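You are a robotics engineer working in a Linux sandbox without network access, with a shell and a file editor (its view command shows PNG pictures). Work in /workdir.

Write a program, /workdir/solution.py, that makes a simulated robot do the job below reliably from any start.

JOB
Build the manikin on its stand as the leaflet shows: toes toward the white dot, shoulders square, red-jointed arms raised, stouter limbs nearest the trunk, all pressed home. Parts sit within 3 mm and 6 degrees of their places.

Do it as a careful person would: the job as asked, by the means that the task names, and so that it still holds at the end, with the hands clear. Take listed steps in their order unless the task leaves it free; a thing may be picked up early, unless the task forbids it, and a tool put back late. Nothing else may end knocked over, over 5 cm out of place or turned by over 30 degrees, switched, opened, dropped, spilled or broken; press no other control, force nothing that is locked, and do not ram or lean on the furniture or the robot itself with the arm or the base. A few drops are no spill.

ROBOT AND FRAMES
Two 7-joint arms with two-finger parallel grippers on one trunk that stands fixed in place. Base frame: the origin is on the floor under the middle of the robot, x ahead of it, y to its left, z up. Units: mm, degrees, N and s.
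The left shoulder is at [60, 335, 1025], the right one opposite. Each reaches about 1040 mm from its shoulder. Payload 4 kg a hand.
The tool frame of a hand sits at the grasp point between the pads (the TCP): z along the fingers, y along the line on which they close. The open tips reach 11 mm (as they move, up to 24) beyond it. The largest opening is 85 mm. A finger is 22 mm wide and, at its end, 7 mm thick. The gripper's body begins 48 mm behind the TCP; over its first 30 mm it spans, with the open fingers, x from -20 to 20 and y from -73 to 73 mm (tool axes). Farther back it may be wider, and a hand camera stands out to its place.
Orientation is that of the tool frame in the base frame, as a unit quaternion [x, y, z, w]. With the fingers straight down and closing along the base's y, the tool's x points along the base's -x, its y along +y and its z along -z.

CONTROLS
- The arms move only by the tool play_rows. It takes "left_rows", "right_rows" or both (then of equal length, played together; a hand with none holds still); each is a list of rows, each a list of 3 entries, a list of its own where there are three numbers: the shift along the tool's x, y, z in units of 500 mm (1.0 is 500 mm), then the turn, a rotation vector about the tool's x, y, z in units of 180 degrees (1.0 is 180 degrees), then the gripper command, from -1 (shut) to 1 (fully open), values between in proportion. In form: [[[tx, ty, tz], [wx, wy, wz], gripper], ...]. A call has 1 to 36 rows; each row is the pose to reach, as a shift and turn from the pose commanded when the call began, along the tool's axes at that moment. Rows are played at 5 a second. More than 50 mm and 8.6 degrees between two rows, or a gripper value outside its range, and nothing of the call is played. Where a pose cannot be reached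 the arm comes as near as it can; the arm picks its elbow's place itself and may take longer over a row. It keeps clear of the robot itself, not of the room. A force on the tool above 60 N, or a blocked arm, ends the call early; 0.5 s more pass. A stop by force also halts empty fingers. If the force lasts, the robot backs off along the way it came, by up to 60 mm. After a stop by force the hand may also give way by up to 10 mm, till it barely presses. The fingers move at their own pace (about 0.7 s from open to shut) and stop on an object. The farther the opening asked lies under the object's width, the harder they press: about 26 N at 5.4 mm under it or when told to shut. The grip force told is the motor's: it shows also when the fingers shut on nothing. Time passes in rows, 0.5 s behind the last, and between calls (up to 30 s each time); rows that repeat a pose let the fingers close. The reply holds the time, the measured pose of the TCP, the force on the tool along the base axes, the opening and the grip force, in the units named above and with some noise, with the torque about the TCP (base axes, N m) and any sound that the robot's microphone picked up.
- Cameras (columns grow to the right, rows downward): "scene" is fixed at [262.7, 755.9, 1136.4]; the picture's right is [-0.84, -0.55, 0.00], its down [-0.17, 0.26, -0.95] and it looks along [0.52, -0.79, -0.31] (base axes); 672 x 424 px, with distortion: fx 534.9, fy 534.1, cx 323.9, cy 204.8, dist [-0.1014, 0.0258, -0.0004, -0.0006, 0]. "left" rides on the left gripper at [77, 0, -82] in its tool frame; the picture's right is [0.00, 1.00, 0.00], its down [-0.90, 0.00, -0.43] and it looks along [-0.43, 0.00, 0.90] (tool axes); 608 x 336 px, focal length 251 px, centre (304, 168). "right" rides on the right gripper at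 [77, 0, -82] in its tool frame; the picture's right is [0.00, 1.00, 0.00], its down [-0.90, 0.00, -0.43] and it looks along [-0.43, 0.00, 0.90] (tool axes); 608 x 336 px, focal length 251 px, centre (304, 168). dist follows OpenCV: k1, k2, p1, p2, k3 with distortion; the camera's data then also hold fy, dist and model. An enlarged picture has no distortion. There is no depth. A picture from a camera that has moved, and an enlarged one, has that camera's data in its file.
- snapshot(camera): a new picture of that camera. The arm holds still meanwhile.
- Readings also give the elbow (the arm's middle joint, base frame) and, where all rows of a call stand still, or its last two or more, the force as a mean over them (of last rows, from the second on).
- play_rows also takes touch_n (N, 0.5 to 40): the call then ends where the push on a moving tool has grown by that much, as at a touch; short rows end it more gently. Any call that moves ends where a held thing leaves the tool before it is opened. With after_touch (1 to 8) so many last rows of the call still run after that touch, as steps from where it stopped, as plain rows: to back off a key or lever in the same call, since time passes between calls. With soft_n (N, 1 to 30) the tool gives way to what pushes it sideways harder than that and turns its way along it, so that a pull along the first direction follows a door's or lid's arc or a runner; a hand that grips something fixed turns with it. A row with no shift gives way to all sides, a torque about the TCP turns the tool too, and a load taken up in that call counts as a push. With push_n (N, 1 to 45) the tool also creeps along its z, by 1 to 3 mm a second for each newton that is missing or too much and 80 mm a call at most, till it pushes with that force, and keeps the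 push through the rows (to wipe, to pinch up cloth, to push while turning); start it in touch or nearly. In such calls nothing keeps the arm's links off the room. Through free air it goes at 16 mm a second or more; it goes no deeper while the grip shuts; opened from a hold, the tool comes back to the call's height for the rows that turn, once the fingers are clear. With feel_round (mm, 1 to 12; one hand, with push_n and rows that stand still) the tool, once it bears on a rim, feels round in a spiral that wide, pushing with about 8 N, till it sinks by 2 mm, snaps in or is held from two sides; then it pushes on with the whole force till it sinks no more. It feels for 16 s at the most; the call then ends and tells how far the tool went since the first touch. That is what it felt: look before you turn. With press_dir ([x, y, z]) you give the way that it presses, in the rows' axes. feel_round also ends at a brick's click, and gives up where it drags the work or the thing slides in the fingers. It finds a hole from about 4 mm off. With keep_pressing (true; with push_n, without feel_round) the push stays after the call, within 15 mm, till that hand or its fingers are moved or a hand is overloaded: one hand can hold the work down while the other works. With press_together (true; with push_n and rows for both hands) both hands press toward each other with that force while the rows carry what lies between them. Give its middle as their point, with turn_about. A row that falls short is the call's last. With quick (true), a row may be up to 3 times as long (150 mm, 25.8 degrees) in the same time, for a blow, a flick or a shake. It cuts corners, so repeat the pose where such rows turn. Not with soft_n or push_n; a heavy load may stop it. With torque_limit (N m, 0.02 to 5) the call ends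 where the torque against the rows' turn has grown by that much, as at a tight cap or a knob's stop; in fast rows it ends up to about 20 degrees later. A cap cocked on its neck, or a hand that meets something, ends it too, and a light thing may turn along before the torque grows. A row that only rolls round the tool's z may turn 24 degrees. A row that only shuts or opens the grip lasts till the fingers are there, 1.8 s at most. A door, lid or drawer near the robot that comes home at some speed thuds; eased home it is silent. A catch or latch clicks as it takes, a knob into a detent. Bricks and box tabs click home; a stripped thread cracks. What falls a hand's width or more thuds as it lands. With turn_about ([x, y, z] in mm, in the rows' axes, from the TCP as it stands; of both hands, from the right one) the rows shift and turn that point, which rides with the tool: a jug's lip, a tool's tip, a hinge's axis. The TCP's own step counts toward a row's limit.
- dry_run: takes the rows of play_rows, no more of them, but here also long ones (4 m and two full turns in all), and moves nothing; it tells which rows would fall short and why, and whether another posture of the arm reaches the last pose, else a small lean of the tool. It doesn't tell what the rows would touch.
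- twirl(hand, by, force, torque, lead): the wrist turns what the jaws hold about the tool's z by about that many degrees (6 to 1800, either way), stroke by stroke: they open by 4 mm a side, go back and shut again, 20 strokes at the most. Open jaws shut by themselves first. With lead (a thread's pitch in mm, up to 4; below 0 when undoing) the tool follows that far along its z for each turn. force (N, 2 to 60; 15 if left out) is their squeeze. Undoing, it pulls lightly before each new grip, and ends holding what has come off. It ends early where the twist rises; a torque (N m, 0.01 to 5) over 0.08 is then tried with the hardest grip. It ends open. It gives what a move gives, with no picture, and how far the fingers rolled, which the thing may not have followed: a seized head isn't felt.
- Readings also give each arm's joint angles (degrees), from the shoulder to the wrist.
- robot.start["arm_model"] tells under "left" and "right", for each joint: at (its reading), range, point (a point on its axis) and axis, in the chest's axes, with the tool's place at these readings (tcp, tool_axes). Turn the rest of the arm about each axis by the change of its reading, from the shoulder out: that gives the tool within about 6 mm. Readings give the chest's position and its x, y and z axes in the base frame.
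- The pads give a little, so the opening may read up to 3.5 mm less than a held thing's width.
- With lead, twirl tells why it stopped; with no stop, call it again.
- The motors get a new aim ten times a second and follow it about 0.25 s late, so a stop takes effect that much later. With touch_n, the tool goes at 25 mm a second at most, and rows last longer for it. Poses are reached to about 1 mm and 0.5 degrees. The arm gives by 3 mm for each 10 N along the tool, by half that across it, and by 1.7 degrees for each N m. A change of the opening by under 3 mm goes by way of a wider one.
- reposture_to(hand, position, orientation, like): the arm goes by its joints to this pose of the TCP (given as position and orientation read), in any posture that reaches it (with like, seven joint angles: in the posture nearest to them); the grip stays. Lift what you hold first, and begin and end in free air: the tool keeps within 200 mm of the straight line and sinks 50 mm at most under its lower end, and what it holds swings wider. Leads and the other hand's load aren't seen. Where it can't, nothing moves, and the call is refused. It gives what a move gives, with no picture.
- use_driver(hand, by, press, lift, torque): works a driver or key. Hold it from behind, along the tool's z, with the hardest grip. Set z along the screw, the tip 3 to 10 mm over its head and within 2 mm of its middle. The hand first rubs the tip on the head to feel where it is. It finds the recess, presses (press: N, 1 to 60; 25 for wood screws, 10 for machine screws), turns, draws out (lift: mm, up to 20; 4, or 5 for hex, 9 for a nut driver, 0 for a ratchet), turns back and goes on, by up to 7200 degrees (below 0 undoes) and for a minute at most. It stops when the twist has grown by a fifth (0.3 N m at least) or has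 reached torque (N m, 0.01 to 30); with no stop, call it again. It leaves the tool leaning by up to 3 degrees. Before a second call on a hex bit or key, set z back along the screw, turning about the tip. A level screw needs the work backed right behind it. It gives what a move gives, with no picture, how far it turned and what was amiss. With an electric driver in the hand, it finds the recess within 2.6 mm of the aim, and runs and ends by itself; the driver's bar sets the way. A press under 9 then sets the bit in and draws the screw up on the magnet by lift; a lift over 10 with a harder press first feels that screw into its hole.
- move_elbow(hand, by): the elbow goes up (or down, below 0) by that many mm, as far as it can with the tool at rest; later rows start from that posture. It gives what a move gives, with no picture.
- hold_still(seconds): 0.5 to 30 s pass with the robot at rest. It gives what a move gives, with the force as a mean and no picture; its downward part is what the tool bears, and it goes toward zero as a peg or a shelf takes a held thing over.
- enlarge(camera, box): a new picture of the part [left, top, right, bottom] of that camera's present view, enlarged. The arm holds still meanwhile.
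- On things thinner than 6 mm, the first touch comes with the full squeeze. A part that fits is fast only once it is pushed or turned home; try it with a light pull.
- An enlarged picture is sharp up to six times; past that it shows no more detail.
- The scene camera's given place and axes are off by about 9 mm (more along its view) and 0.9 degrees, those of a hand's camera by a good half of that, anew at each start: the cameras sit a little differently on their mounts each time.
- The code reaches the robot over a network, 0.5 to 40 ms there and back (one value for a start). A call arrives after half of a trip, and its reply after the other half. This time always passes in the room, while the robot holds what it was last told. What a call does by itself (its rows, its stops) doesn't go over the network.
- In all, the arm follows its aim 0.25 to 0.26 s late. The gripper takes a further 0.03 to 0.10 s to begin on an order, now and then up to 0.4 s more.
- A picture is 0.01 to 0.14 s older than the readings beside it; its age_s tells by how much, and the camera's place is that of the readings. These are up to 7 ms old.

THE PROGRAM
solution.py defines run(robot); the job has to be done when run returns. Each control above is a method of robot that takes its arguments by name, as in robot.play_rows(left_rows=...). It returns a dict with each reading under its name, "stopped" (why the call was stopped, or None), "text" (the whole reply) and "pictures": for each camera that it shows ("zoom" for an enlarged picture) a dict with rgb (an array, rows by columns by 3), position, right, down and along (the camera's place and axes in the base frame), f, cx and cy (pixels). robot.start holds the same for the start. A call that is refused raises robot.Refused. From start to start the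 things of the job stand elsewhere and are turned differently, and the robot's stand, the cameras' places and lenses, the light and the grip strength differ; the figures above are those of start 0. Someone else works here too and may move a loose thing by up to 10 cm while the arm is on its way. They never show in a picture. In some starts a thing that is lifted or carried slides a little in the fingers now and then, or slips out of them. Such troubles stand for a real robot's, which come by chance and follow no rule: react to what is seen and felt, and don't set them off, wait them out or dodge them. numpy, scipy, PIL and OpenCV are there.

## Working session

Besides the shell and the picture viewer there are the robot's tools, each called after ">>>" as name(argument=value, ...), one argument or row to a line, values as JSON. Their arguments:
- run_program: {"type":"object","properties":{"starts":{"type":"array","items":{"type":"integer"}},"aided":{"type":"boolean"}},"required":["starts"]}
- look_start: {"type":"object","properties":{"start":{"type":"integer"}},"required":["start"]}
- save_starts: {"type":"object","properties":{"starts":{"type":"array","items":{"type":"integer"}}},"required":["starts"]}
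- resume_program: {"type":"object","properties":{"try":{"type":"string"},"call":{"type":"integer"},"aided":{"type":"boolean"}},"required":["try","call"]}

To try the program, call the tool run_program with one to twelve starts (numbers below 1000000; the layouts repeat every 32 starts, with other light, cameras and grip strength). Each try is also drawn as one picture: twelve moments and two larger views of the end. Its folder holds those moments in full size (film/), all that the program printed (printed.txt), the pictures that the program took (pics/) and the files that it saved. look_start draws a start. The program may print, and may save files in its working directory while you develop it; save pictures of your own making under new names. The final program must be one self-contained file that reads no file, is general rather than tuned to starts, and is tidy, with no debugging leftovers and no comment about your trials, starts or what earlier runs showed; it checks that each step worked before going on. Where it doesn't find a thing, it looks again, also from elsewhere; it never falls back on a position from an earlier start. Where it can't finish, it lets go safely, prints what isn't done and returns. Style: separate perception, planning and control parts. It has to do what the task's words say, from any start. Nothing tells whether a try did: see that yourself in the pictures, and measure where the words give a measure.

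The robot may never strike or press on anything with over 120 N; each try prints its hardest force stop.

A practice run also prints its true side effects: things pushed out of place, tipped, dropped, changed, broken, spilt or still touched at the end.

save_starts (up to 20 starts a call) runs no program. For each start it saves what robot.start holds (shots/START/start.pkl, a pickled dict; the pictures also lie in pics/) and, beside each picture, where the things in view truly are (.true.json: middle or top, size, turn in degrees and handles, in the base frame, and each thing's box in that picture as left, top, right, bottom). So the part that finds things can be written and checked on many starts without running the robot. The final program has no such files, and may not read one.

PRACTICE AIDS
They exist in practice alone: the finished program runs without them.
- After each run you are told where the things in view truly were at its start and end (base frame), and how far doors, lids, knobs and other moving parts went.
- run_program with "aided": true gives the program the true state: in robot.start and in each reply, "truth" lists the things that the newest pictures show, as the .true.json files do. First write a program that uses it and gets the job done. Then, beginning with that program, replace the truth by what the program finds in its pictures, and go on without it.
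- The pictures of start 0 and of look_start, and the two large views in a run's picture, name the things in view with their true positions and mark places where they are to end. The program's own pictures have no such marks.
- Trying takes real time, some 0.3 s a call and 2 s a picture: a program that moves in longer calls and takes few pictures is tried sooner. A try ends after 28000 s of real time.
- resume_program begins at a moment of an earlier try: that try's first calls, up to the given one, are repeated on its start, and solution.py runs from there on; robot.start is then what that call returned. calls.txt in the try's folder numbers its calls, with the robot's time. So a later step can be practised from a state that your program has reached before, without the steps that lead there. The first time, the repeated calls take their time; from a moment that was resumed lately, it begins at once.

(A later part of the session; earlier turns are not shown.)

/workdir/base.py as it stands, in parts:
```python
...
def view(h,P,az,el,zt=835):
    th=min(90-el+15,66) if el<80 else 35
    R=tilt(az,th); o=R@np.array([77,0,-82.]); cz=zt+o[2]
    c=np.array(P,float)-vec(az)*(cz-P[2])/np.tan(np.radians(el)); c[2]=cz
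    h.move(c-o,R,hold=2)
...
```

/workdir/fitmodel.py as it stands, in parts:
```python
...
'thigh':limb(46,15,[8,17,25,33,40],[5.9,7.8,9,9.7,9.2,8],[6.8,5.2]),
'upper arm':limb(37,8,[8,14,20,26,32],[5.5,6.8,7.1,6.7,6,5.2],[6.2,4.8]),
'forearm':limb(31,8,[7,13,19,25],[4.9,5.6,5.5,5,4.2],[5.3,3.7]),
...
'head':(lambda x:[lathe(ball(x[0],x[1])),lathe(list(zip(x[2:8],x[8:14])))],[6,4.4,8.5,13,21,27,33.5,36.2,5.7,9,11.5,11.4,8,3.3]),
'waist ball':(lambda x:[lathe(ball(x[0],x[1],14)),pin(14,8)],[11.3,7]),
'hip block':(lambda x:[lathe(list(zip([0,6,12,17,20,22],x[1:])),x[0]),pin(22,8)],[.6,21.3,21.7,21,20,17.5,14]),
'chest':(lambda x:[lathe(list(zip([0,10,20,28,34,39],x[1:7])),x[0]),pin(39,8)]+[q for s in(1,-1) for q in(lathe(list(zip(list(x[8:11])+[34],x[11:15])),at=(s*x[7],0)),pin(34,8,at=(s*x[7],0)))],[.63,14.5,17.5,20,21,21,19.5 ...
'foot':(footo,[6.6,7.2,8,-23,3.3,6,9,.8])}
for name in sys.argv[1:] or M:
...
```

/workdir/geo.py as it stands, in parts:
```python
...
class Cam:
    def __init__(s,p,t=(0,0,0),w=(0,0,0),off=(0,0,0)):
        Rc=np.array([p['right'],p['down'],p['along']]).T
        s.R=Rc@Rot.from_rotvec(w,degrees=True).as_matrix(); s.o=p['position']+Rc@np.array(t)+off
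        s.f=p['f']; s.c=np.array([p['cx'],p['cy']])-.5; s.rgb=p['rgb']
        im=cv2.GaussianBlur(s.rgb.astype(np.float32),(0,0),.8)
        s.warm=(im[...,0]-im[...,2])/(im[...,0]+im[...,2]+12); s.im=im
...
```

View /workdir/v/a.png

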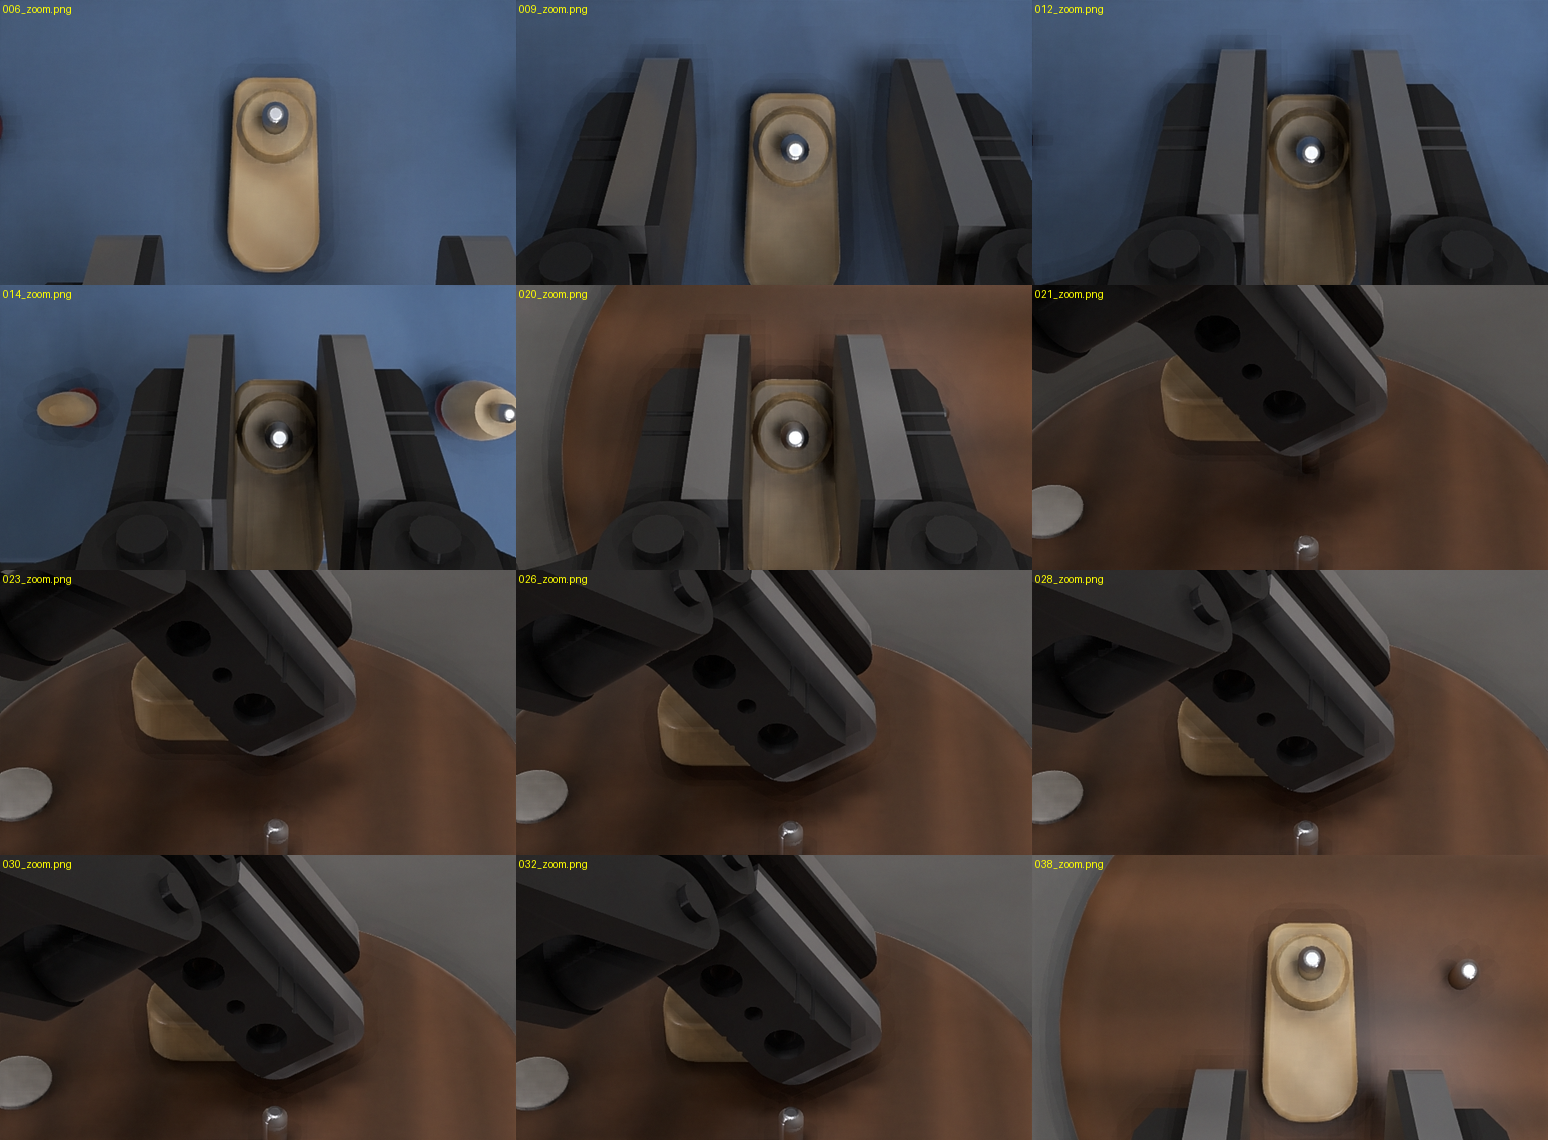

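View /workdir/v/b.png

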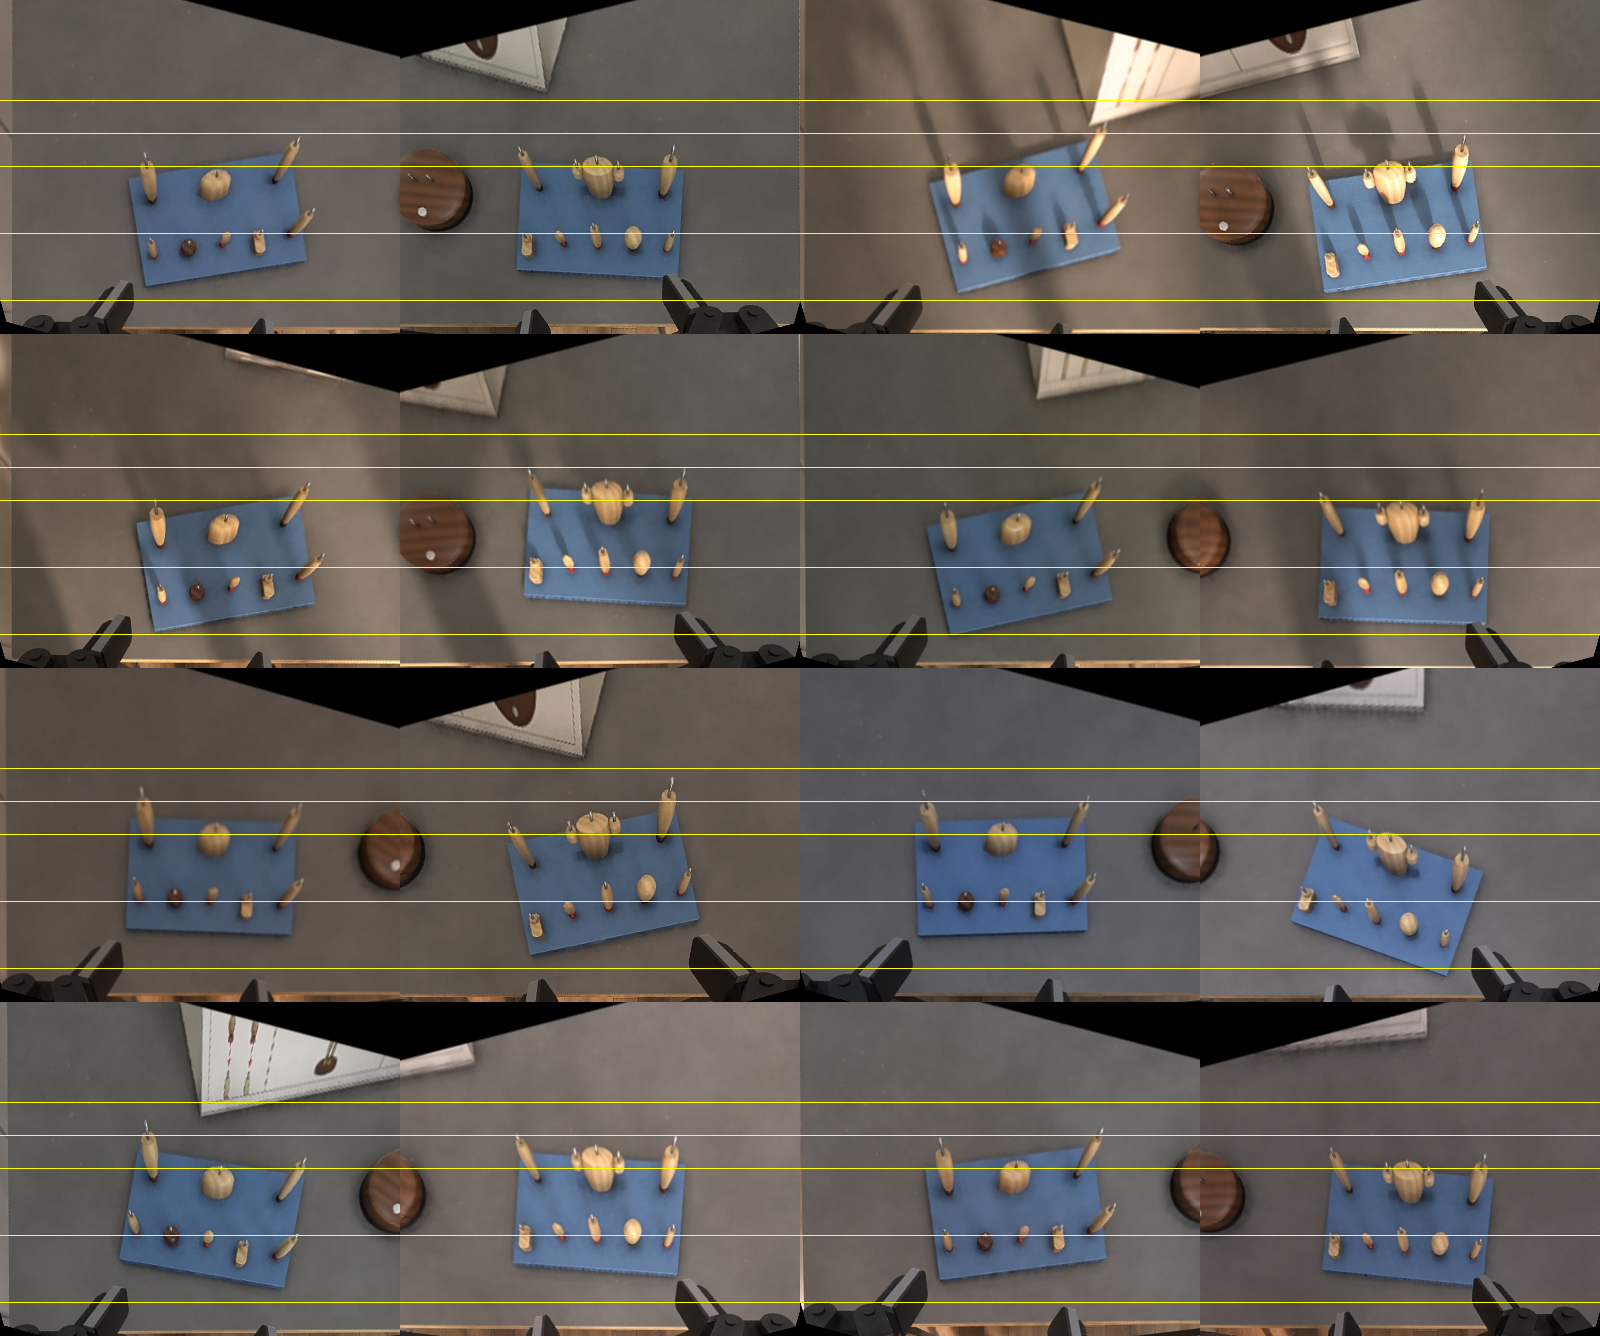

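```bash
mkdir -p /workdir/src; cd /workdir; cat > src/1_model.py <<'E'
"""Builds the drawing manikin on its stand, in the order of its leaflet.

Model:       the shapes of the parts and of the gripper.
Perception:  finds the parts and fits their outlines to the hand cameras' pictures.
Planning:    chooses hand, grasp and route by reach and clearance.
Control:     moves the arms, grips, and presses parts home by feel.
Job:         ties these together and checks each step.

Lengths are in mm, angles in degrees, forces in N.  A pose is a 4 x 4 matrix.
"""
import itertools
from dataclasses import dataclass, field

import cv2
import numpy as np
from scipy.optimize import least_squares
from scipy.spatial import ConvexHull
from scipy.spatial.transform import Rotation

# ======================================================================== geometry

UP = np.array([0.0, 0.0, 1.0])


def frame(rotation=np.eye(3), origin=(0, 0, 0)):
    pose = np.eye(4)
    pose[:3, :3], pose[:3, 3] = rotation, origin
    return pose


def turn(axes, angles):
    return frame(Rotation.from_euler(axes, angles, degrees=True).as_matrix())


def shift(*offset):
    return frame(origin=np.hstack(offset))


def apply(pose, points):
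    """Maps points by a pose, or by each of a stack of poses."""
    points = np.asarray(points, float)
    if points.ndim == 1:
        return pose[..., :3, :3] @ points + pose[..., :3, 3]
    return points @ np.swapaxes(pose[..., :3, :3], -1, -2) + pose[..., None, :3, 3]


def inverse(pose):
    return np.linalg.inv(pose)


def pose_of(step):
    """The pose(s) for a shift and a rotation vector, six numbers each."""
    step = np.asarray(step, float)
    pose = np.zeros(step.shape[:-1] + (4, 4))
    pose[..., :3, :3] = Rotation.from_rotvec(step[..., 3:], degrees=True).as_matrix()
    pose[..., :3, 3], pose[..., 3, 3] = step[..., :3], 1
    return pose


def step_of(pose):
    return np.r_[pose[:3, 3], Rotation.from_matrix(pose[:3, :3]).as_rotvec(degrees=True)]


def unit(vector):
    return vector / np.linalg.norm(vector, axis=-1, keepdims=True)


def angle_between(a, b):
    return np.degrees(np.arccos(np.clip((unit(a) * unit(b)).sum(-1), -1, 1)))


def bearing(vector):
    return np.degrees(np.arctan2(vector[..., 1], vector[..., 0]))


def wrapped(angle, period=360):
    return (angle + period / 2) % period - period / 2


def leaning(heading, lean):
    """Tool orientation with level jaws and the camera on top, leaning forward from straight down."""
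    return turn("ZY", [heading, -lean]) @ np.diag([1.0, -1, -1, 1])


# =========================================================================== model

STAND_HEIGHT, STAND_RADIUS, MAT_HEIGHT = 18.0, 55.0, 8.7
CAMERA_MOUNT = shift(77, 0, -82) @ turn("xyz", [-25.5, 0, 90])


class Piece:
    """A convex solid of one material."""

    def __init__(self, material, points):
        self.material, self.points = material, np.asarray(points, float)
        self.faces = np.unique(ConvexHull(self.points).equations.round(5), axis=0)
        self.centre = (self.points.min(0) + self.points.max(0)) / 2
        self.radius = np.linalg.norm(self.points - self.centre, axis=1).max()

    def crossing(self, origin, ends):
        """Where the rays from origin (at 0) through the ends (at 1) enter and leave the solid."""
        gap = -(self.faces[:, :3] @ origin + self.faces[:, 3])
        rate = (ends - origin) @ self.faces[:, :3].T
        at = gap / np.where(abs(rate) < 1e-9, 1e-9, rate)
        return np.where(rate < 0, at, -np.inf).max(1), np.where(rate >= 0, at, np.inf).min(1)


def lathe(material, profile, squash=1.0, at=(0, 0), sides=24):
    """A turned piece from (height, radius) pairs, squashed front to back."""
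    angles = np.arange(sides) * 2 * np.pi / sides
    ring = np.c_[np.cos(angles), squash * np.sin(angles)]
    return Piece(material, np.concatenate([np.c_[at + r * ring, np.full(sides, z)] for z, r in profile]))


def ball(material, radius, centre, top=None):
    heights = np.linspace(0, top or centre + 0.8 * radius, 7)
    return lathe(material, [(z, np.sqrt(radius ** 2 - (z - centre) ** 2)) for z in heights])


def pin(base, length=8, at=(0, 0)):
    return lathe("steel", [(base, 2), (base + length - 1.6, 2), (base + length, 1.1)], at=at, sides=12)


def sole():
    points = []
    for z, bevel in ((0, 0), (8.4, 0), (9.2, 0.8)):
        for half, end, corner, way in ((6.6, 8.2, 3.4, 1), (7.3, -22.8, 6.0, -1)):
            for side, angle in itertools.product((1, -1), np.linspace(0, np.pi / 2, 5)):
                points.append([side * (half - corner + (corner - bevel) * np.cos(angle)),
                               end + way * ((corner - bevel) * np.sin(angle) - corner), z])
    return Piece("wood", points)


def block(low, high):
    return Piece("black", list(itertools.product(*zip(low, high))))


class Kind:
    """A sort of part.  Its frame lies at the socket, z up along the pin, the front toward -y.

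    period is the turn about z after which it looks the same, 0 for a round part."""

    def __init__(self, name, period, *pieces):
        self.name, self.period, self.pieces = name, period, pieces
        self.points = np.concatenate([piece.points for piece in pieces])
        self.solid = np.concatenate([piece.points for piece in pieces if piece.material != "steel"])
        self.centre = (self.solid.min(0) + self.solid.max(0)) / 2
        self.height = self.solid[:, 2].max()
        self.radius = np.linalg.norm(self.points - self.centre, axis=1).max()


STAND = Kind("stand", 360,
             lathe("brown", [(-13, 55), (-3, 55), (-0.9, 54.1), (0, 52)], at=(0, -6), sides=48),
             lathe("white", [(0, 6), (0.5, 6)], at=(0, -45)), pin(0, at=(12.5, 0)), pin(0, at=(-12.5, 0)))
FOOT = Kind("foot", 360, sole(), lathe("wood", [(9.2, 5.9), (13, 5.2)]), pin(13))
SHIN = Kind("shin", 0, ball("dark", 5.4, 4.1),
            lathe("wood", [(7, 4.9), (16, 6.07), (24, 6.83), (31, 7.2), (38, 6.8), (44, 5.5)]), pin(44))
THIGH = Kind("thigh", 0, ball("dark", 6.8, 5.1),
             lathe("wood", [(8, 5.95), (17, 7.85), (25, 9.14), (33, 9.79), (40, 9.45), (46, 8)]), pin(46, 15))
HIP = Kind("hip block", 180,
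           lathe("wood", [(0, 21.57), (6, 21.86), (12, 21.09), (17, 19.92), (20, 17.04), (22, 14.05)], 0.6), pin(22))
WAIST = Kind("waist ball", 0, ball("dark", 11.33, 7.1, 14), pin(14))
CHEST = Kind("chest", 180,
             lathe("wood", [(0, 15), (10, 18), (20, 20.3), (28, 21.2), (34, 20.7), (39, 19)], 0.62), pin(39),
             *[piece for x in (26.5, -26.5) for piece in (
                 lathe("wood", [(21, 3), (25, 7.4), (31, 7.5), (34, 5.3)], at=(x, 0)), pin(34, at=(x, 0)))])
HEAD = Kind("head", 0, ball("dark", 5.97, 4.6),
            lathe("wood", [(8.6, 5.6), (13.2, 9.07), (21.4, 11.47), (27.4, 11.43), (34, 8.13), (36.4, 3.5)]))
UPPER_ARM = Kind("upper arm", 0, ball("red", 6.25, 4.5),
                 lathe("wood", [(8, 5.67), (14, 6.89), (20, 7.18), (26, 6.73), (32, 5.95), (37, 5.14)]), pin(37))
FOREARM = Kind("forearm", 0, ball("red", 5.3, 3.86),
               lathe("wood", [(7, 4.89), (13, 5.67), (19, 5.54), (25, 4.96), (31, 4.16)]), pin(31))
HAND = Kind("hand", 180, ball("red", 5.09, 3.75),
            lathe("wood", [(9.2, 4.5), (15.2, 6.74), (23, 5.9), (27, 2.14)], 0.63))

# The leaflet's steps: the part, the height of its seat above the stand, and the seats' places across the figure.
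LEAFLET = [(FOOT, 0, (12.5, -12.5)), (SHIN, 13, (12.5, -12.5)), (THIGH, 57, (12.5, -12.5)), (HIP, 103, (0,)),
           (WAIST, 125, (0,)), (CHEST, 139, (0,)), (HEAD, 178, (0,)), (UPPER_ARM, 173, (26.5, -26.5)),
           (FOREARM, 210, (26.5, -26.5)), (HAND, 241, (26.5, -26.5))]
PARTS = [kind for kind, _, _ in LEAFLET]


@dataclass(eq=False)
class Body:
    kind: Kind
    pose: np.ndarray

    @property
    def centre(self):
        return apply(self.pose, self.kind.centre)


def fingertip(opening):
    """How far the fingers reach beyond the TCP."""
    return np.sqrt(57.5 ** 2 - (opening / 2 - 5.5) ** 2) - 33


def gripper_boxes(opening):
    """The gripper, its camera and the wrist as boxes (low corner, high corner) in the tool frame."""
    half, tip = opening / 2, fingertip(opening)
    finger = [((-11, half, tip - 37.5), (11, half + 7, tip)),
              ((-7, half, tip - 12), (7, half + 11.5, tip - 6)),
              ((-7, half, tip - 38), (7, half + 13.5, tip - 11)),
              ((-19.5, half, tip - 50), (19.5, half + 32, tip - 36))]
    mirrored = [((x0, -y1, z0), (x1, -y0, z1)) for (x0, y0, z0), (x1, y1, z1) in finger]
    span = min(half + 47, 73)
    return np.array(finger + mirrored + [((-20, -span, -78), (20, span, tip - 50)), ((-38, -45, -170), (38, 45, -78)),
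                                         ((-48, -48, -350), (48, 48, -170)), ((38, -22, -125), (102, 22, -70))])


def fingers(pose, opening):
    """The fingers as a body, for what they hide in a picture."""
    return Body(Kind("fingers", 360, *[block(*box) for box in gripper_boxes(opening)[:8]]), pose)


E
cat > src/2_perception.py <<'E'
# ====================================================================== perception

@dataclass
class Mount:
    """How a hand's camera truly sits: a step in its own axes, and its arm's offset in the base frame."""
    step: np.ndarray = field(default_factory=lambda: np.zeros(6))
    offset: np.ndarray = field(default_factory=lambda: np.zeros(3))

    def camera(self, told):
        return shift(self.offset) @ told @ pose_of(self.step)


class View:
    """One picture with its camera."""

    def __init__(self, picture, mount):
        axes = np.array([picture["right"], picture["down"], picture["along"]], float).T
        self.told = frame(Rotation.from_matrix(axes).as_matrix(), picture["position"])
        self.mount, self.focal = mount, picture["f"]
        self.middle = np.array([picture["cx"], picture["cy"]]) - 0.5
        self.rgb = cv2.GaussianBlur(picture["rgb"].astype(np.float32), (0, 0), 0.8)
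        self.size = np.array(self.rgb.shape[1::-1])
        red, green, blue = np.log(self.rgb + 8).transpose(2, 0, 1)
        self.warmth, self.yellowness = red - blue, 2 * green - red - blue
        self.tones = np.dstack([self.warmth, self.yellowness, (red + green + blue) / 6])

    @property
    def pose(self):
        return self.mount.camera(self.told)

    @property
    def tool(self):
        return shift(self.mount.offset) @ self.told @ inverse(CAMERA_MOUNT)

    def project(self, points, pose=None):
        seen = apply(inverse(self.pose if pose is None else pose), points)
        return self.middle + self.focal * seen[..., :2] / np.maximum(seen[..., 2:], 1)

    def ray(self, pixel):
        pixel = np.asarray(pixel, float)
        return np.append((pixel - self.middle) / self.focal, np.ones(pixel.shape[:-1] + (1,)), -1) @ self.pose[:3, :3].T

    def on_level(self, pixel, height):
        eye, ray = self.pose[:3, 3], self.ray(pixel)
        return eye + ray * (height - eye[2]) / np.minimum(ray[..., 2:], -1e-6)

    def scale(self, point):
        """Pixels for each mm at that point."""
        return self.focal / max(apply(inverse(self.pose), point)[2], 1)

    def shows(self, pixels, border=3):
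        return ((pixels >= border) & (pixels <= self.size - 1 - border)).all(-1)

    def silhouette(self, bodies, materials=None):
        mask = np.zeros(self.warmth.shape, np.uint8)
        for body in bodies:
            for piece in body.kind.pieces:
                if materials is None or piece.material in materials:
                    pixels = np.clip(self.project(apply(body.pose, piece.points)), -4000, 4000)
                    cv2.fillConvexPoly(mask, cv2.convexHull((pixels * 8).astype(np.int32)), 1, shift=3)
        return mask > 0

    def edge_maps(self, slack):
        """For each of eight directions, how strong an edge lies within slack pixels."""
        tones = cv2.GaussianBlur(self.tones, (0, 0), 0.8)
        across, down = (cv2.Sobel(tones, -1, dx, 1 - dx) / 8 for dx in (1, 0))
        xx, xy, yy = (across * across).sum(2), (across * down).sum(2), (down * down).sum(2)
        strength = np.clip(np.sqrt(xx + yy) / 0.06 - 0.25, 0, 1)
        direction = np.arctan2(2 * xy, xx - yy)
        disc = cv2.getStructuringElement(cv2.MORPH_ELLIPSE, (2 * slack + 1,) * 2)
        return np.array([cv2.GaussianBlur(cv2.dilate(strength * np.maximum(np.cos(direction - angle), 0) ** 2, disc),
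                                          (0, 0), 0.6 * slack) for angle in np.arange(8) * np.pi / 4])

    def edges(self, pixels, normals, reach):
        """The colour edges next to these pixels along their normals: how far off, and whether there is one."""
        steps = np.arange(-reach - 2, reach + 2.01, 0.5)
        at = (pixels[:, None] + steps[:, None] * normals[:, None]).astype(np.float32)
        tones, rgb = (np.linalg.norm(np.gradient(cv2.remap(image, at, None, cv2.INTER_LINEAR,
                                                           borderMode=cv2.BORDER_REPLICATE), axis=1), axis=2) * 2
                      for image in (self.tones, self.rgb))
        peaks = (tones >= np.roll(tones, 1, 1)) & (tones >= np.roll(tones, -1, 1)) & (abs(steps) <= reach)
        merit = np.sqrt(tones) * peaks * np.exp(-0.5 * (steps / reach) ** 2)
        best = merit.argmax(1)
        rows = np.arange(len(best))
        weight = rgb ** 3 * (abs(steps - steps[best, None]) <= 2) + 1e-9
        return (weight * steps).sum(1) / weight.sum(1), (merit[rows, best] > 0) & (tones[rows, best] > 0.035)


@dataclass
class Outline:
    """Points of a body, in its own frame, that lie on its visible outline in a view."""
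    view: View
    points: np.ndarray
    normals: np.ndarray
    piece: np.ndarray

    def only(self, keep):
        return Outline(self.view, self.points[keep], self.normals[keep], self.piece[keep])


def trace(body, view, others=(), spacing=4.0):
    """The outline of a body's pieces, without what is hidden or lies against the same material."""
    points, normals, owners = [], [], []
    for index, piece in enumerate(body.kind.pieces):
        pixels = view.project(apply(body.pose, piece.points))
        ring = cv2.convexHull(pixels.astype(np.float32), returnPoints=False)[:, 0]
        ring = np.r_[ring, ring[0]]
        sides = np.diff(pixels[ring], axis=0)
        along = np.r_[0, np.cumsum(np.linalg.norm(sides, axis=1))]
        at = np.linspace(0, along[-1], int(np.clip(along[-1] / spacing, 8, 200)) + 1)[1:] - 1e-3
        points.append(np.column_stack([np.interp(at, along, column) for column in piece.points[ring].T]))
        normals.append(unit(sides[np.searchsorted(along, at) - 1] @ [[0, -1], [1, 0]]))
        owners.append(np.full(len(at), index))
    outline = Outline(view, *map(np.concatenate, (points, normals, owners)))
    outline = outline.only(view.shows(view.project(apply(body.pose, outline.points))))

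    camera = view.pose
    beside = apply(body.pose, outline.points) + outline.normals @ camera[:3, :2].T * 1.5 / view.scale(body.centre)
    materials = np.array([piece.material for piece in body.kind.pieces])[outline.piece]
    keep = np.ones(len(beside), bool)
    for other in (body, *others):
        eye, ends = apply(inverse(other.pose), camera[:3, 3]), apply(inverse(other.pose), beside)
        for index, piece in enumerate(other.kind.pieces):
            near = keep & (np.linalg.norm(np.cross(unit(ends - eye), piece.centre - eye), axis=1) < piece.radius)
            if other is body:
                near &= outline.piece != index
            if near.any():
                enters, leaves = piece.crossing(eye, ends[near])
                keep[near] = (enters >= leaves) | ((enters > 0.9995) & (materials[near] != piece.material))
    return outline.only(keep)


def search(outlines, place, spread):
    """The step, within about three spreads, whose pose place(step) lays the outlines best on edges."""
    random = np.random.default_rng(0)
    steps = np.vstack([np.zeros(6), random.normal(size=(2500, 6)) * spread * 1.3])
    for slack, scatter in ((6, 0.25), (3, 0.1), (2, 0)):
        poses, merit = place(steps), -0.008 * ((steps / spread) ** 2).sum(1)
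        for outline in outlines:
            few = outline.only(slice(None, None, len(outline.points) // 90 + 1))
            pixels = np.clip(outline.view.project(apply(poses, few.points)).round(), 0, outline.view.size - 1).astype(int)
            direction = (bearing(few.normals) / 22.5).round().astype(int) % 8
            merit += outline.view.edge_maps(slack)[direction, pixels[..., 1], pixels[..., 0]].mean(1)
        best = steps[np.argsort(-merit)[:30]]
        steps = np.vstack([best, np.repeat(best, 40, 0) + random.normal(size=(1200, 6)) * spread * scatter])
    return best[0]


@dataclass
class Fit:
    """A fitted body, and for each view the share of its outline that lies on an edge."""
    body: Body
    support: list

    @property
    def good(self):
        return bool(self.support) and min(self.support) > 0.5 and np.mean(self.support) > 0.65


def fit(body, views, spread, others=(), about=None, wide=True):
    """Lays a body's outline on the edges in the views.

    spread says how far it may shift and turn along the axes of the pose about (the base's, at its centre)."""
    spread = np.maximum(spread, 1e-3)
    about = shift(body.centre) if about is None else about

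    def place(step):
        return about @ pose_of(step) @ inverse(about) @ body.pose

    def outlines_at(step):
        outlines = [trace(Body(body.kind, place(step)), view, others) for view in views]
        return [outline for outline in outlines if len(outline.points) >= 12]

    def match(step, reach):
        for outline in outlines_at(step):
            pixels = outline.view.project(apply(place(step), outline.points))
            off, found = outline.view.edges(pixels, outline.normals, reach)
            yield outline, pixels + off[:, None] * outline.normals, found, off

    def misses(step, matches):
        pose = place(step)
        return np.concatenate([((outline.view.project(apply(pose, outline.points)) - edge) * outline.normals).sum(1)[found]
                               for outline, edge, found, _ in matches] + [np.zeros(0)])

    step = search(outlines_at(np.zeros(6)), place, spread) if wide else np.zeros(6)
    for reach in (5, 4, 3, 2.5):
        matches = list(match(step, reach))
        for _ in range(3):
            miss = misses(step, matches)
            slopes = np.column_stack([(misses(step + nudge, matches) - miss) * 100 for nudge in np.eye(6) * 0.01])
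            weighted = slopes.T * 0.25 / (1 + (miss / (0.4 * reach)) ** 2)
            step = step - np.linalg.solve(weighted @ slopes + np.diag(spread ** -2.0), weighted @ miss + step / spread ** 2)
    return Fit(Body(body.kind, place(step)), [np.mean(found & (abs(off) < 2)) for _, _, found, off in match(step, 3)])


E
cat > dev.py <<'E'
import glob,pickle,time,sys
exec(''.join(open(f).read() for f in sorted(glob.glob('/workdir/src/[1-8]*.py'))))
np.set_printoptions(precision=2,suppress=True,linewidth=190)
def draw(view,bodies,others=(),col=(0,255,0)):
    im=np.clip(view.rgb,0,255).astype(np.uint8).copy()
    for b in bodies:
        o=trace(b,view,[x for x in list(others)+list(bodies) if x is not b])
        if not len(o.points): continue
        px=view.project(apply(b.pose,o.points)); off,ok=view.edges(px,o.normals,3); ok&=abs(off)<2
        for p,k in zip(px,ok): cv2.circle(im,tuple((p*16).astype(int).tolist()),12,col if k else (255,0,255),-1,cv2.LINE_AA,4)
    return im
def sheet(T,cols,name='v/a.png',scale=1):
    T=list(T)+[T[0]*0]*(-len(T)%cols)
    im=np.vstack([np.hstack(T[i:i+cols]) for i in range(0,len(T),cols)])
    cv2.imwrite(name,cv2.resize(im,None,fx=scale,fy=scale,interpolation=cv2.INTER_AREA)[...,::-1])
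E
cat > t1.py <<'E'
from dev import *
log=pickle.load(open('runs/007_start0/log.pkl','rb'))
M={'left':Mount(np.array([-3.07,3.68,7.33,.04,.08,-.11])),'right':Mount(np.array([-2.25,.26,-1.63,-.22,-.21,-.49]),np.array([.24,-1.18,.65]))}
T=[]
for k in PARTS:
    V=[l for l in log if l['tag']==k.name and l['hand']!='scene']
    P=V[0]['P']; V=[l for l in V if tuple(l['P'])==tuple(P)]
    b=Body(k,shift(P[0]+(8 if k is FOOT else 0)+2,P[1]-2,748.7)@turn('z',-86 if P[1]>0 else -99))
    for l in V:
        v=View(l['pic'],M[l['hand']]); t=time.time()
        f=fit(b,[v],[2,2,.1,0,0,4*(k.period>0)]); print(k.name,step_of(f.body.pose),np.round(f.support,2),round(time.time()-t,2))
        T.append(draw(v,[f.body])[:,150:450])
sheet(T,8,scale=.8)
E
python t1.py
```

```text
foot [672.03 202.74 748.67  -0.    -0.   -82.12] [1.] 0.46
foot [672.39 203.38 748.68   0.     0.   -82.58] [1.] 0.4
foot [671.44 202.92 748.72  -0.     0.   -82.41] [0.99] 0.4
shin [755.83 174.13 748.7    0.     0.   -86.  ] [0.95] 0.39
shin [756.41 173.92 748.72  -0.     0.   -86.  ] [0.96] 0.4
shin [756.17 173.65 748.71  -0.     0.   -86.  ] [1.] 0.4
thigh [732.53 352.08 748.69   0.     0.   -86.  ] [0.9] 0.37
thigh [732.61 352.27 748.7    0.     0.   -86.  ] [0.93] 0.29
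thigh [732.25 352.11 748.7    0.     0.   -86.  ] [1.] 0.28
hip block [744.56 263.13 748.71   0.    -0.   -82.47] [0.99] 0.3
hip block [744.74 263.12 748.76  -0.     0.   -82.33] [0.97] 0.35
hip block [744.16 263.08 748.85  -0.     0.   -82.08] [1.] 0.29
waist ball [658.06 302.18 748.71   0.    -0.   -86.  ] [1.] 0.28
waist ball [658.75 302.21 748.72  -0.     0.   -86.  ] [0.92] 0.29
waist ball [658.53 301.87 748.73  -0.    -0.   -86.  ] [0.95] 0.31
chest [ 770.65 -314.27  748.75    0.      0.    -94.95] [0.78] 0.32
chest [ 770.61 -314.39  748.76    0.     -0.    -95.07] [0.74] 0.31
chest [ 770.11 -314.4   748.75   -0.      0.    -95.15] [0.77] 0.36
head [ 685.88 -357.25  748.71    0.      0.    -99.  ] [1.] 0.35
head [ 685.9  -357.2   748.71   -0.      0.    -99.  ] [0.98] 0.29
head [ 685.82 -357.03  748.75    0.     -0.    -99.  ] [1.] 0.34
upper arm [677.98 153.33 748.7   -0.     0.   -86.  ] [0.99] 0.36
upper arm [678.17 153.29 748.7    0.     0.   -86.  ] [0.95] 0.29
upper arm [678.23 153.12 748.71   0.     0.   -86.  ] [1.] 0.3
forearm [651.63 351.45 748.69   0.     0.   -86.  ] [0.98] 0.31
forearm [652.19 351.76 748.72  -0.     0.   -86.  ] [0.98] 0.3
forearm [651.68 351.48 748.71   0.     0.   -86.  ] [1.] 0.28
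hand [664.75 252.23 748.69  -0.    -0.   -82.51] [1.] 0.29
hand [665.36 252.42 748.7    0.     0.   -83.27] [1.] 0.29
hand [664.95 252.47 748.7   -0.     0.   -82.49] [1.] 0.29
```

View /workdir/v/a.png

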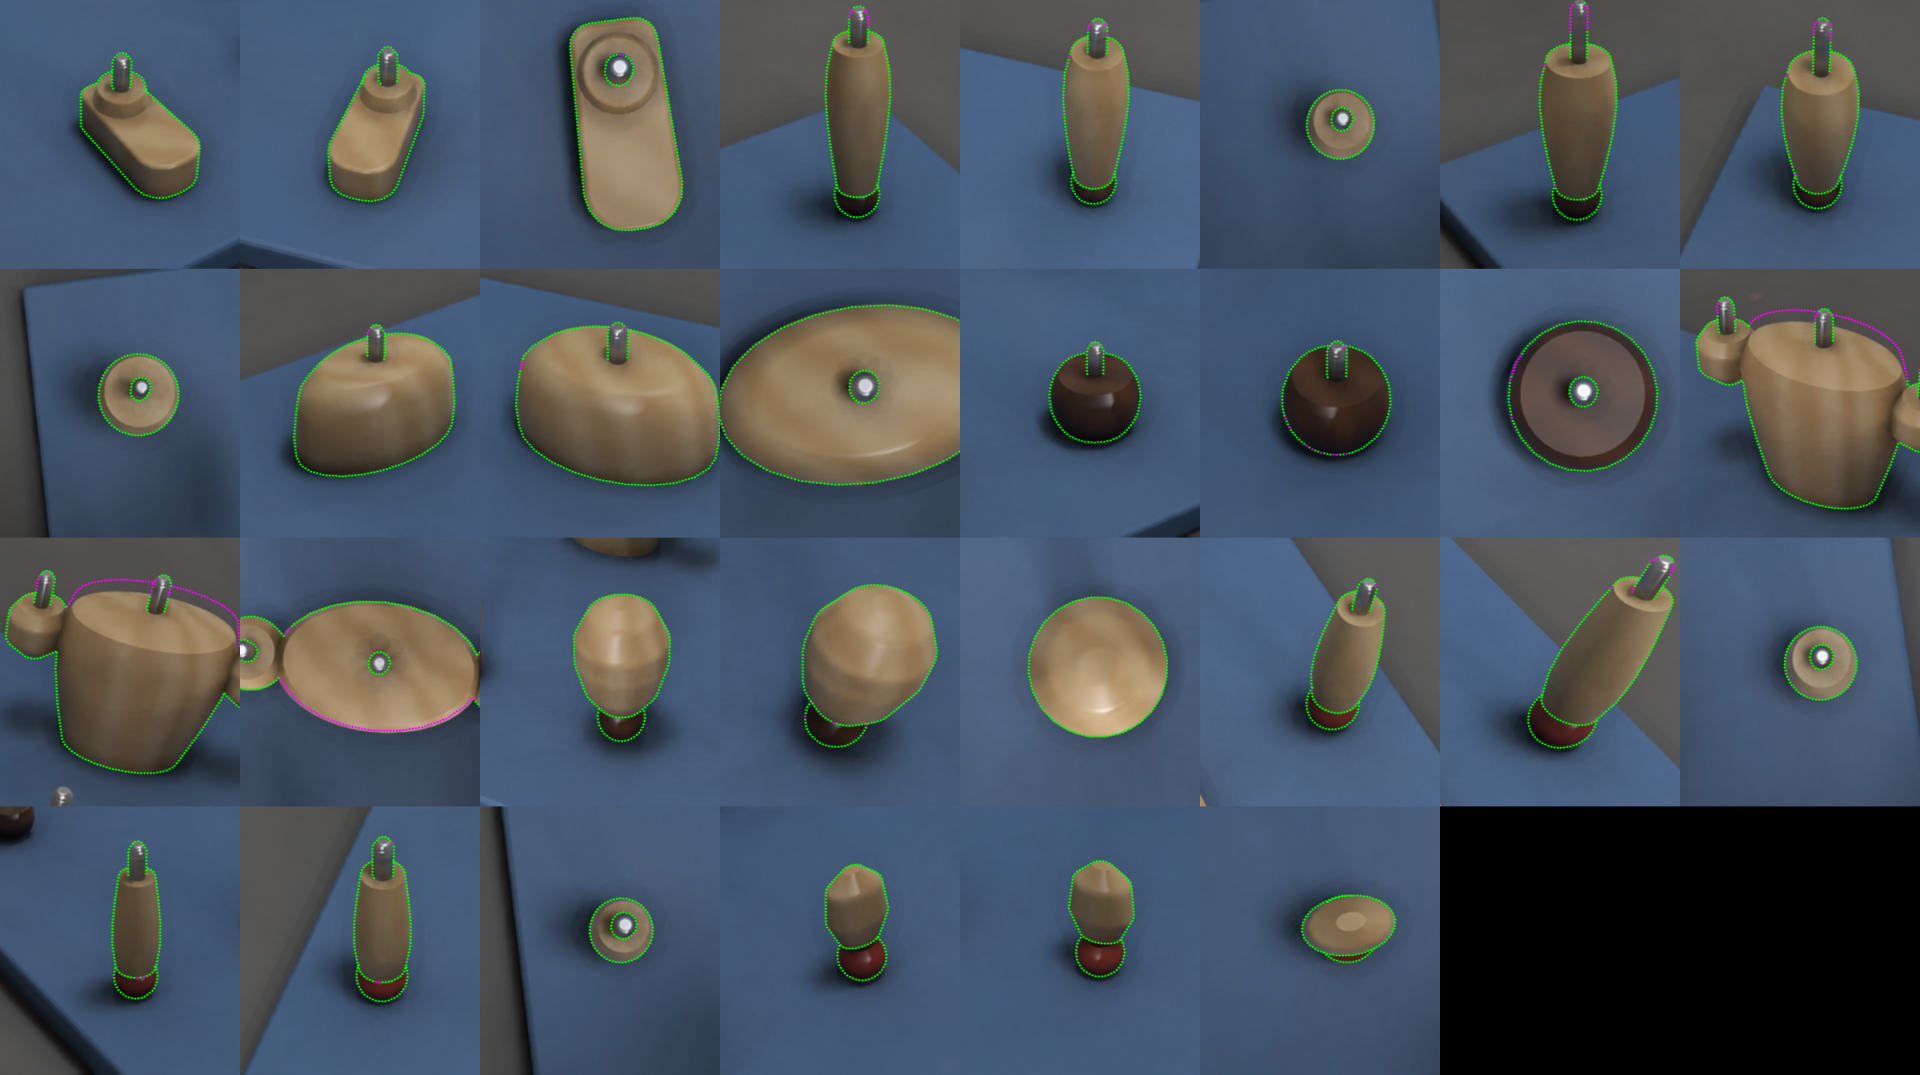

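```bash
cd /workdir; python - <<'E'
s=open('fitmodel.py').read()
a=s.index("'chest':"); b=s.index("'foot':(footo")
s=s[:a]+"""'chest':(lambda x:[lathe(list(zip([0,10,20,28,x[15],x[16]],x[1:7])),x[0]),pin(x[17],8)]+[q for s in(1,-1) for q in(lathe(list(zip(list(x[8:11])+[x[18]],x[11:15])),at=(s*x[7],0)),pin(x[19],8,at=(s*x[7],0)))],[.61,15,18,20.3,21.2,20.5,18,26.5,21,25,31,3,7.4,7.5,5.3,33,37.5,39,34,34]),
"""+s[b:]
s=s.replace('748.7','749.0')
open('fitmodel.py','w').write(s)
E
python fitmodel.py chest 'hip block' shin thigh 'waist ball' 'upper arm' forearm; python - <<'E'
import json
t=json.load(open('/workdir/shots/0/pics/000_scene.true.json')); t=t['things'] if 'things' in t else t
print({x['name'][8:]:x['size'] for x in t})
E
```

```text
chest [ 0.62 14.85 18.04 20.26 21.63 21.47 19.02 26.51 20.75 24.99 30.84  2.73  7.47  7.47  5.57 30.23 35.9  39.   33.84 34.  ] [ 770.2  -314.41  749.    -95.15] med 0.16
hip block [ 0.6  21.55 21.83 21.06 19.89 17.   13.99] [744.5  263.13 748.98 -82.24] med 0.23
shin [5.42 4.08 4.91 6.07 6.83 7.24 6.83 5.49] [ 756.2   173.85  748.99  -77.13  777.96 -224.69  749.02  -95.5 ] med 0.21
thigh [6.78 5.09 5.96 7.84 9.12 9.76 9.42 7.96] [ 732.29  352.17  748.96  -81.19  762.03 -404.01  749.19  -94.45] med 0.27
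waist ball [11.32  7.14] [658.42 302.02 748.99 -82.43] med 0.31
upper arm [6.25 4.45 5.66 6.88 7.17 6.73 5.95 5.12] [ 678.18  153.26  748.9   -84.39  690.11 -307.38  749.01  -93.79] med 0.23
forearm [5.29 3.86 4.89 5.67 5.53 4.95 4.16] [ 651.66  351.5   748.99  -81.85  681.42 -406.89  749.04  -94.65] med 0.2
{'stand': [110.0, 110.0, 26.0], 'hip block': [41.0, 26.0, 30.0], 'foot': [13.0, 30.0, 21.0], 'shin': [14.0, 14.0, 52.0], 'thigh': [20.0, 20.0, 61.0], 'waist ball': [23.0, 23.0, 22.0], 'chest': [68.0, 27.0, 47.0], 'head': [23.0, 23.0, 36.0], 'upper arm': [14.0, 14.0, 45.0], 'forearm': [11.0, 11.0, 39.0], 'hand': [13.0, 10.0, 27.0]}/workdir/geo.py:9: RuntimeWarning: invalid value encountered in sqrt
  return [(z,np.sqrt(r*r-(z-zc)**2)) for z in np.linspace(0,top,8)]
```

View /workdir/v/m_chest.png

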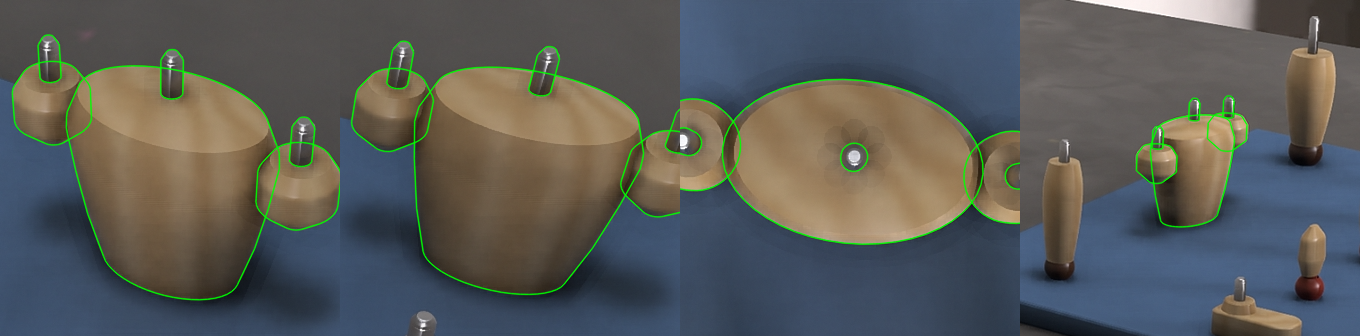

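```bash
cd /workdir; python - <<'E'
s=open('src/1_model.py').read()
s=s.replace('[(0, 15), (10, 18), (20, 20.3), (28, 21.2), (34, 20.7), (39, 19)]','[(0, 14.9), (10, 18), (20, 20.3), (29, 21.7), (36, 19), (39, 4)]')
s=s.replace('[(21, 3), (25, 7.4), (31, 7.5), (34, 5.3)]','[(20.8, 2.7), (25, 7.5), (30.8, 7.5), (34, 5.5)]')
s=s.replace('18.0, 55.0, 8.7','18.0, 55.0, 9.0')
open('src/1_model.py','w').write(s)
E
cat > src/3_finding.py <<'E'
def plan_view(view, image, height, xs, ys):
    """An image of the view, laid flat on a level plane over the grid xs, ys."""
    grid = np.dstack(np.meshgrid(xs, ys, [height], indexing="ij"))
    return cv2.remap(image, view.project(grid).astype(np.float32), None, cv2.INTER_LINEAR, borderMode=cv2.BORDER_REPLICATE)


def spot_stand(view, table):
    """Roughly where the middle of the stand's top is: the most disc-like patch of brown on the table."""
    xs, ys = np.arange(520, 960, 3.0), np.arange(-420, 420, 3.0)
    brown = plan_view(view, np.clip(view.warmth - view.yellowness, 0, 1), table + STAND_HEIGHT / 2, xs, ys)
    radius = np.hypot(*np.mgrid[-27:28, -27:28]) * 3
    disc, ring = radius < STAND_RADIUS - 6, (radius > STAND_RADIUS + 10) & (radius < 81)
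    match = cv2.filter2D(brown, -1, disc / disc.sum() - ring / ring.sum())
    row, column = np.unravel_index(match.argmax(), match.shape)
    return np.array([xs[row], ys[column], table + STAND_HEIGHT]) if match.max() > 0.2 else None


def find_stand(view, middle, others=()):
    """Fits the stand near that middle: first its rim, then the white dot and the pins."""
    disc = Body(Kind("disc", 0, STAND.pieces[0]), shift(middle + (0, 6, 0)))
    disc = fit(disc, [view], [5, 5, 4, 0, 0, 0], others).body
    poses = [disc.pose @ shift(0, -6, 0) @ turn("z", yaw) @ shift(0, 6, 0) for yaw in range(0, 360, 3)]
    circle = np.c_[np.cos(np.arange(12) * np.pi / 6), np.sin(np.arange(12) * np.pi / 6), np.zeros(12)]
    inner, outer = (cv2.remap(np.log(view.rgb[..., 2] + 8), view.project(apply(np.array(poses), STAND.pieces[1].centre + r * circle))
                              .astype(np.float32), None, cv2.INTER_LINEAR, borderMode=cv2.BORDER_REPLICATE) for r in (3, 10))
    stand = Body(STAND, poses[np.argmax(inner.mean(1) - outer.mean(1))])
    return fit(stand, [view], [2, 2, 2, 0.5, 0.5, 3], others)


def calibrate(sightings, mounts):
    """Sets the mounts so that all sightings (view, fitted stand) agree, and gives the stand."""
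    seen = [inverse(view.pose) @ stand.pose for view, stand in sightings]
    first = sightings[0][1].pose
    level = shift(first[:3, 3]) @ turn("z", bearing(first[:3, 0]))

    def misses(x):
        mounts[0].step, mounts[1].step, mounts[1].offset = x[:6], x[6:12], x[12:15]
        stand = level @ pose_of([*x[15:18], 0, 0, x[18]])
        out = [x[:15] / ([4] * 3 + [0.4] * 3 + [4] * 3 + [0.4] * 3 + [1] * 3)]
        for (view, _), relative in zip(sightings, seen):
            found = view.pose @ relative
            miss, ray = found[:3, 3] - stand[:3, 3], unit(stand[:3, 3] - view.pose[:3, 3])
            out += [np.cross(ray, miss) / 0.15, [ray @ miss / 1.0], step_of(inverse(stand) @ found)[3:] / (0.6, 0.6, 0.25)]
        return np.concatenate(out)

    start = np.r_[mounts[0].step, mounts[1].step, mounts[1].offset, np.zeros(4)]
    x = least_squares(misses, least_squares(misses, start).x, loss="soft_l1", f_scale=1.5).x
    return Body(STAND, level @ pose_of([*x[15:18], 0, 0, x[18]])), np.sqrt(np.mean(misses(x) ** 2))


E
cat > t2.py <<'E'
from dev import *
T=[]; out={}
for s in (0,1,3,4,8,9,13,16,18):
    log=pickle.load(open(f'runs/008_start{s}/log.pkl' if s else 'runs/007_start0/log.pkl','rb'))
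    M={'left':Mount(),'right':Mount()}
    tr=[t for l in log for t in l['truth'] if 'stand' in t['name']][0]
    mid=np.array(tr['centre'])+[0,0,5]
    for l in log:
        if l['tag']=='wideB': mid=spot_stand(View(l['pic'],M[l['hand']]),740); print(s,mid,tr['centre'],tr['yaw'])
    V=[View(l['pic'],M[l['hand']]) for l in log if l['tag']=='stand' and l['hand']!='scene']
    t=time.time(); F=[find_stand(v,mid) for v in V]
    print(np.round([f.support[0] for f in F],2))
    st,e=calibrate([(v,f.body) for v,f in zip(V,F)],list(M.values())); print(step_of(st.pose),round(e,2),M['left'].step,M['right'].step,M['right'].offset)
    F=[fit(st,[v],[1,1,1,.3,.3,1],wide=False) for v in V]
    st,e=calibrate([(v,f.body) for v,f in zip(V,F)],list(M.values())); print(step_of(st.pose),round(e,2),M['left'].step,M['right'].step,M['right'].offset,apply(st.pose,[0,-6,0]),time.time()-t)
    T+=[draw(v,[st])[:,100:508] for v in V[0:12:3]]
    out[s]=({k:(m.step,m.offset) for k,m in M.items()},st.pose)
pickle.dump(out,open('cal.pkl','wb'))
sheet(T,6,scale=.75)
E
python t2.py
```

```text
Traceback (most recent call last):
  File "/workdir/t2.py", line 6, in <module>
    tr=[t for l in log for t in l['truth'] if 'stand' in t['name']][0]
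                                ~^^^^^^^^^
KeyError: 'truth'
```

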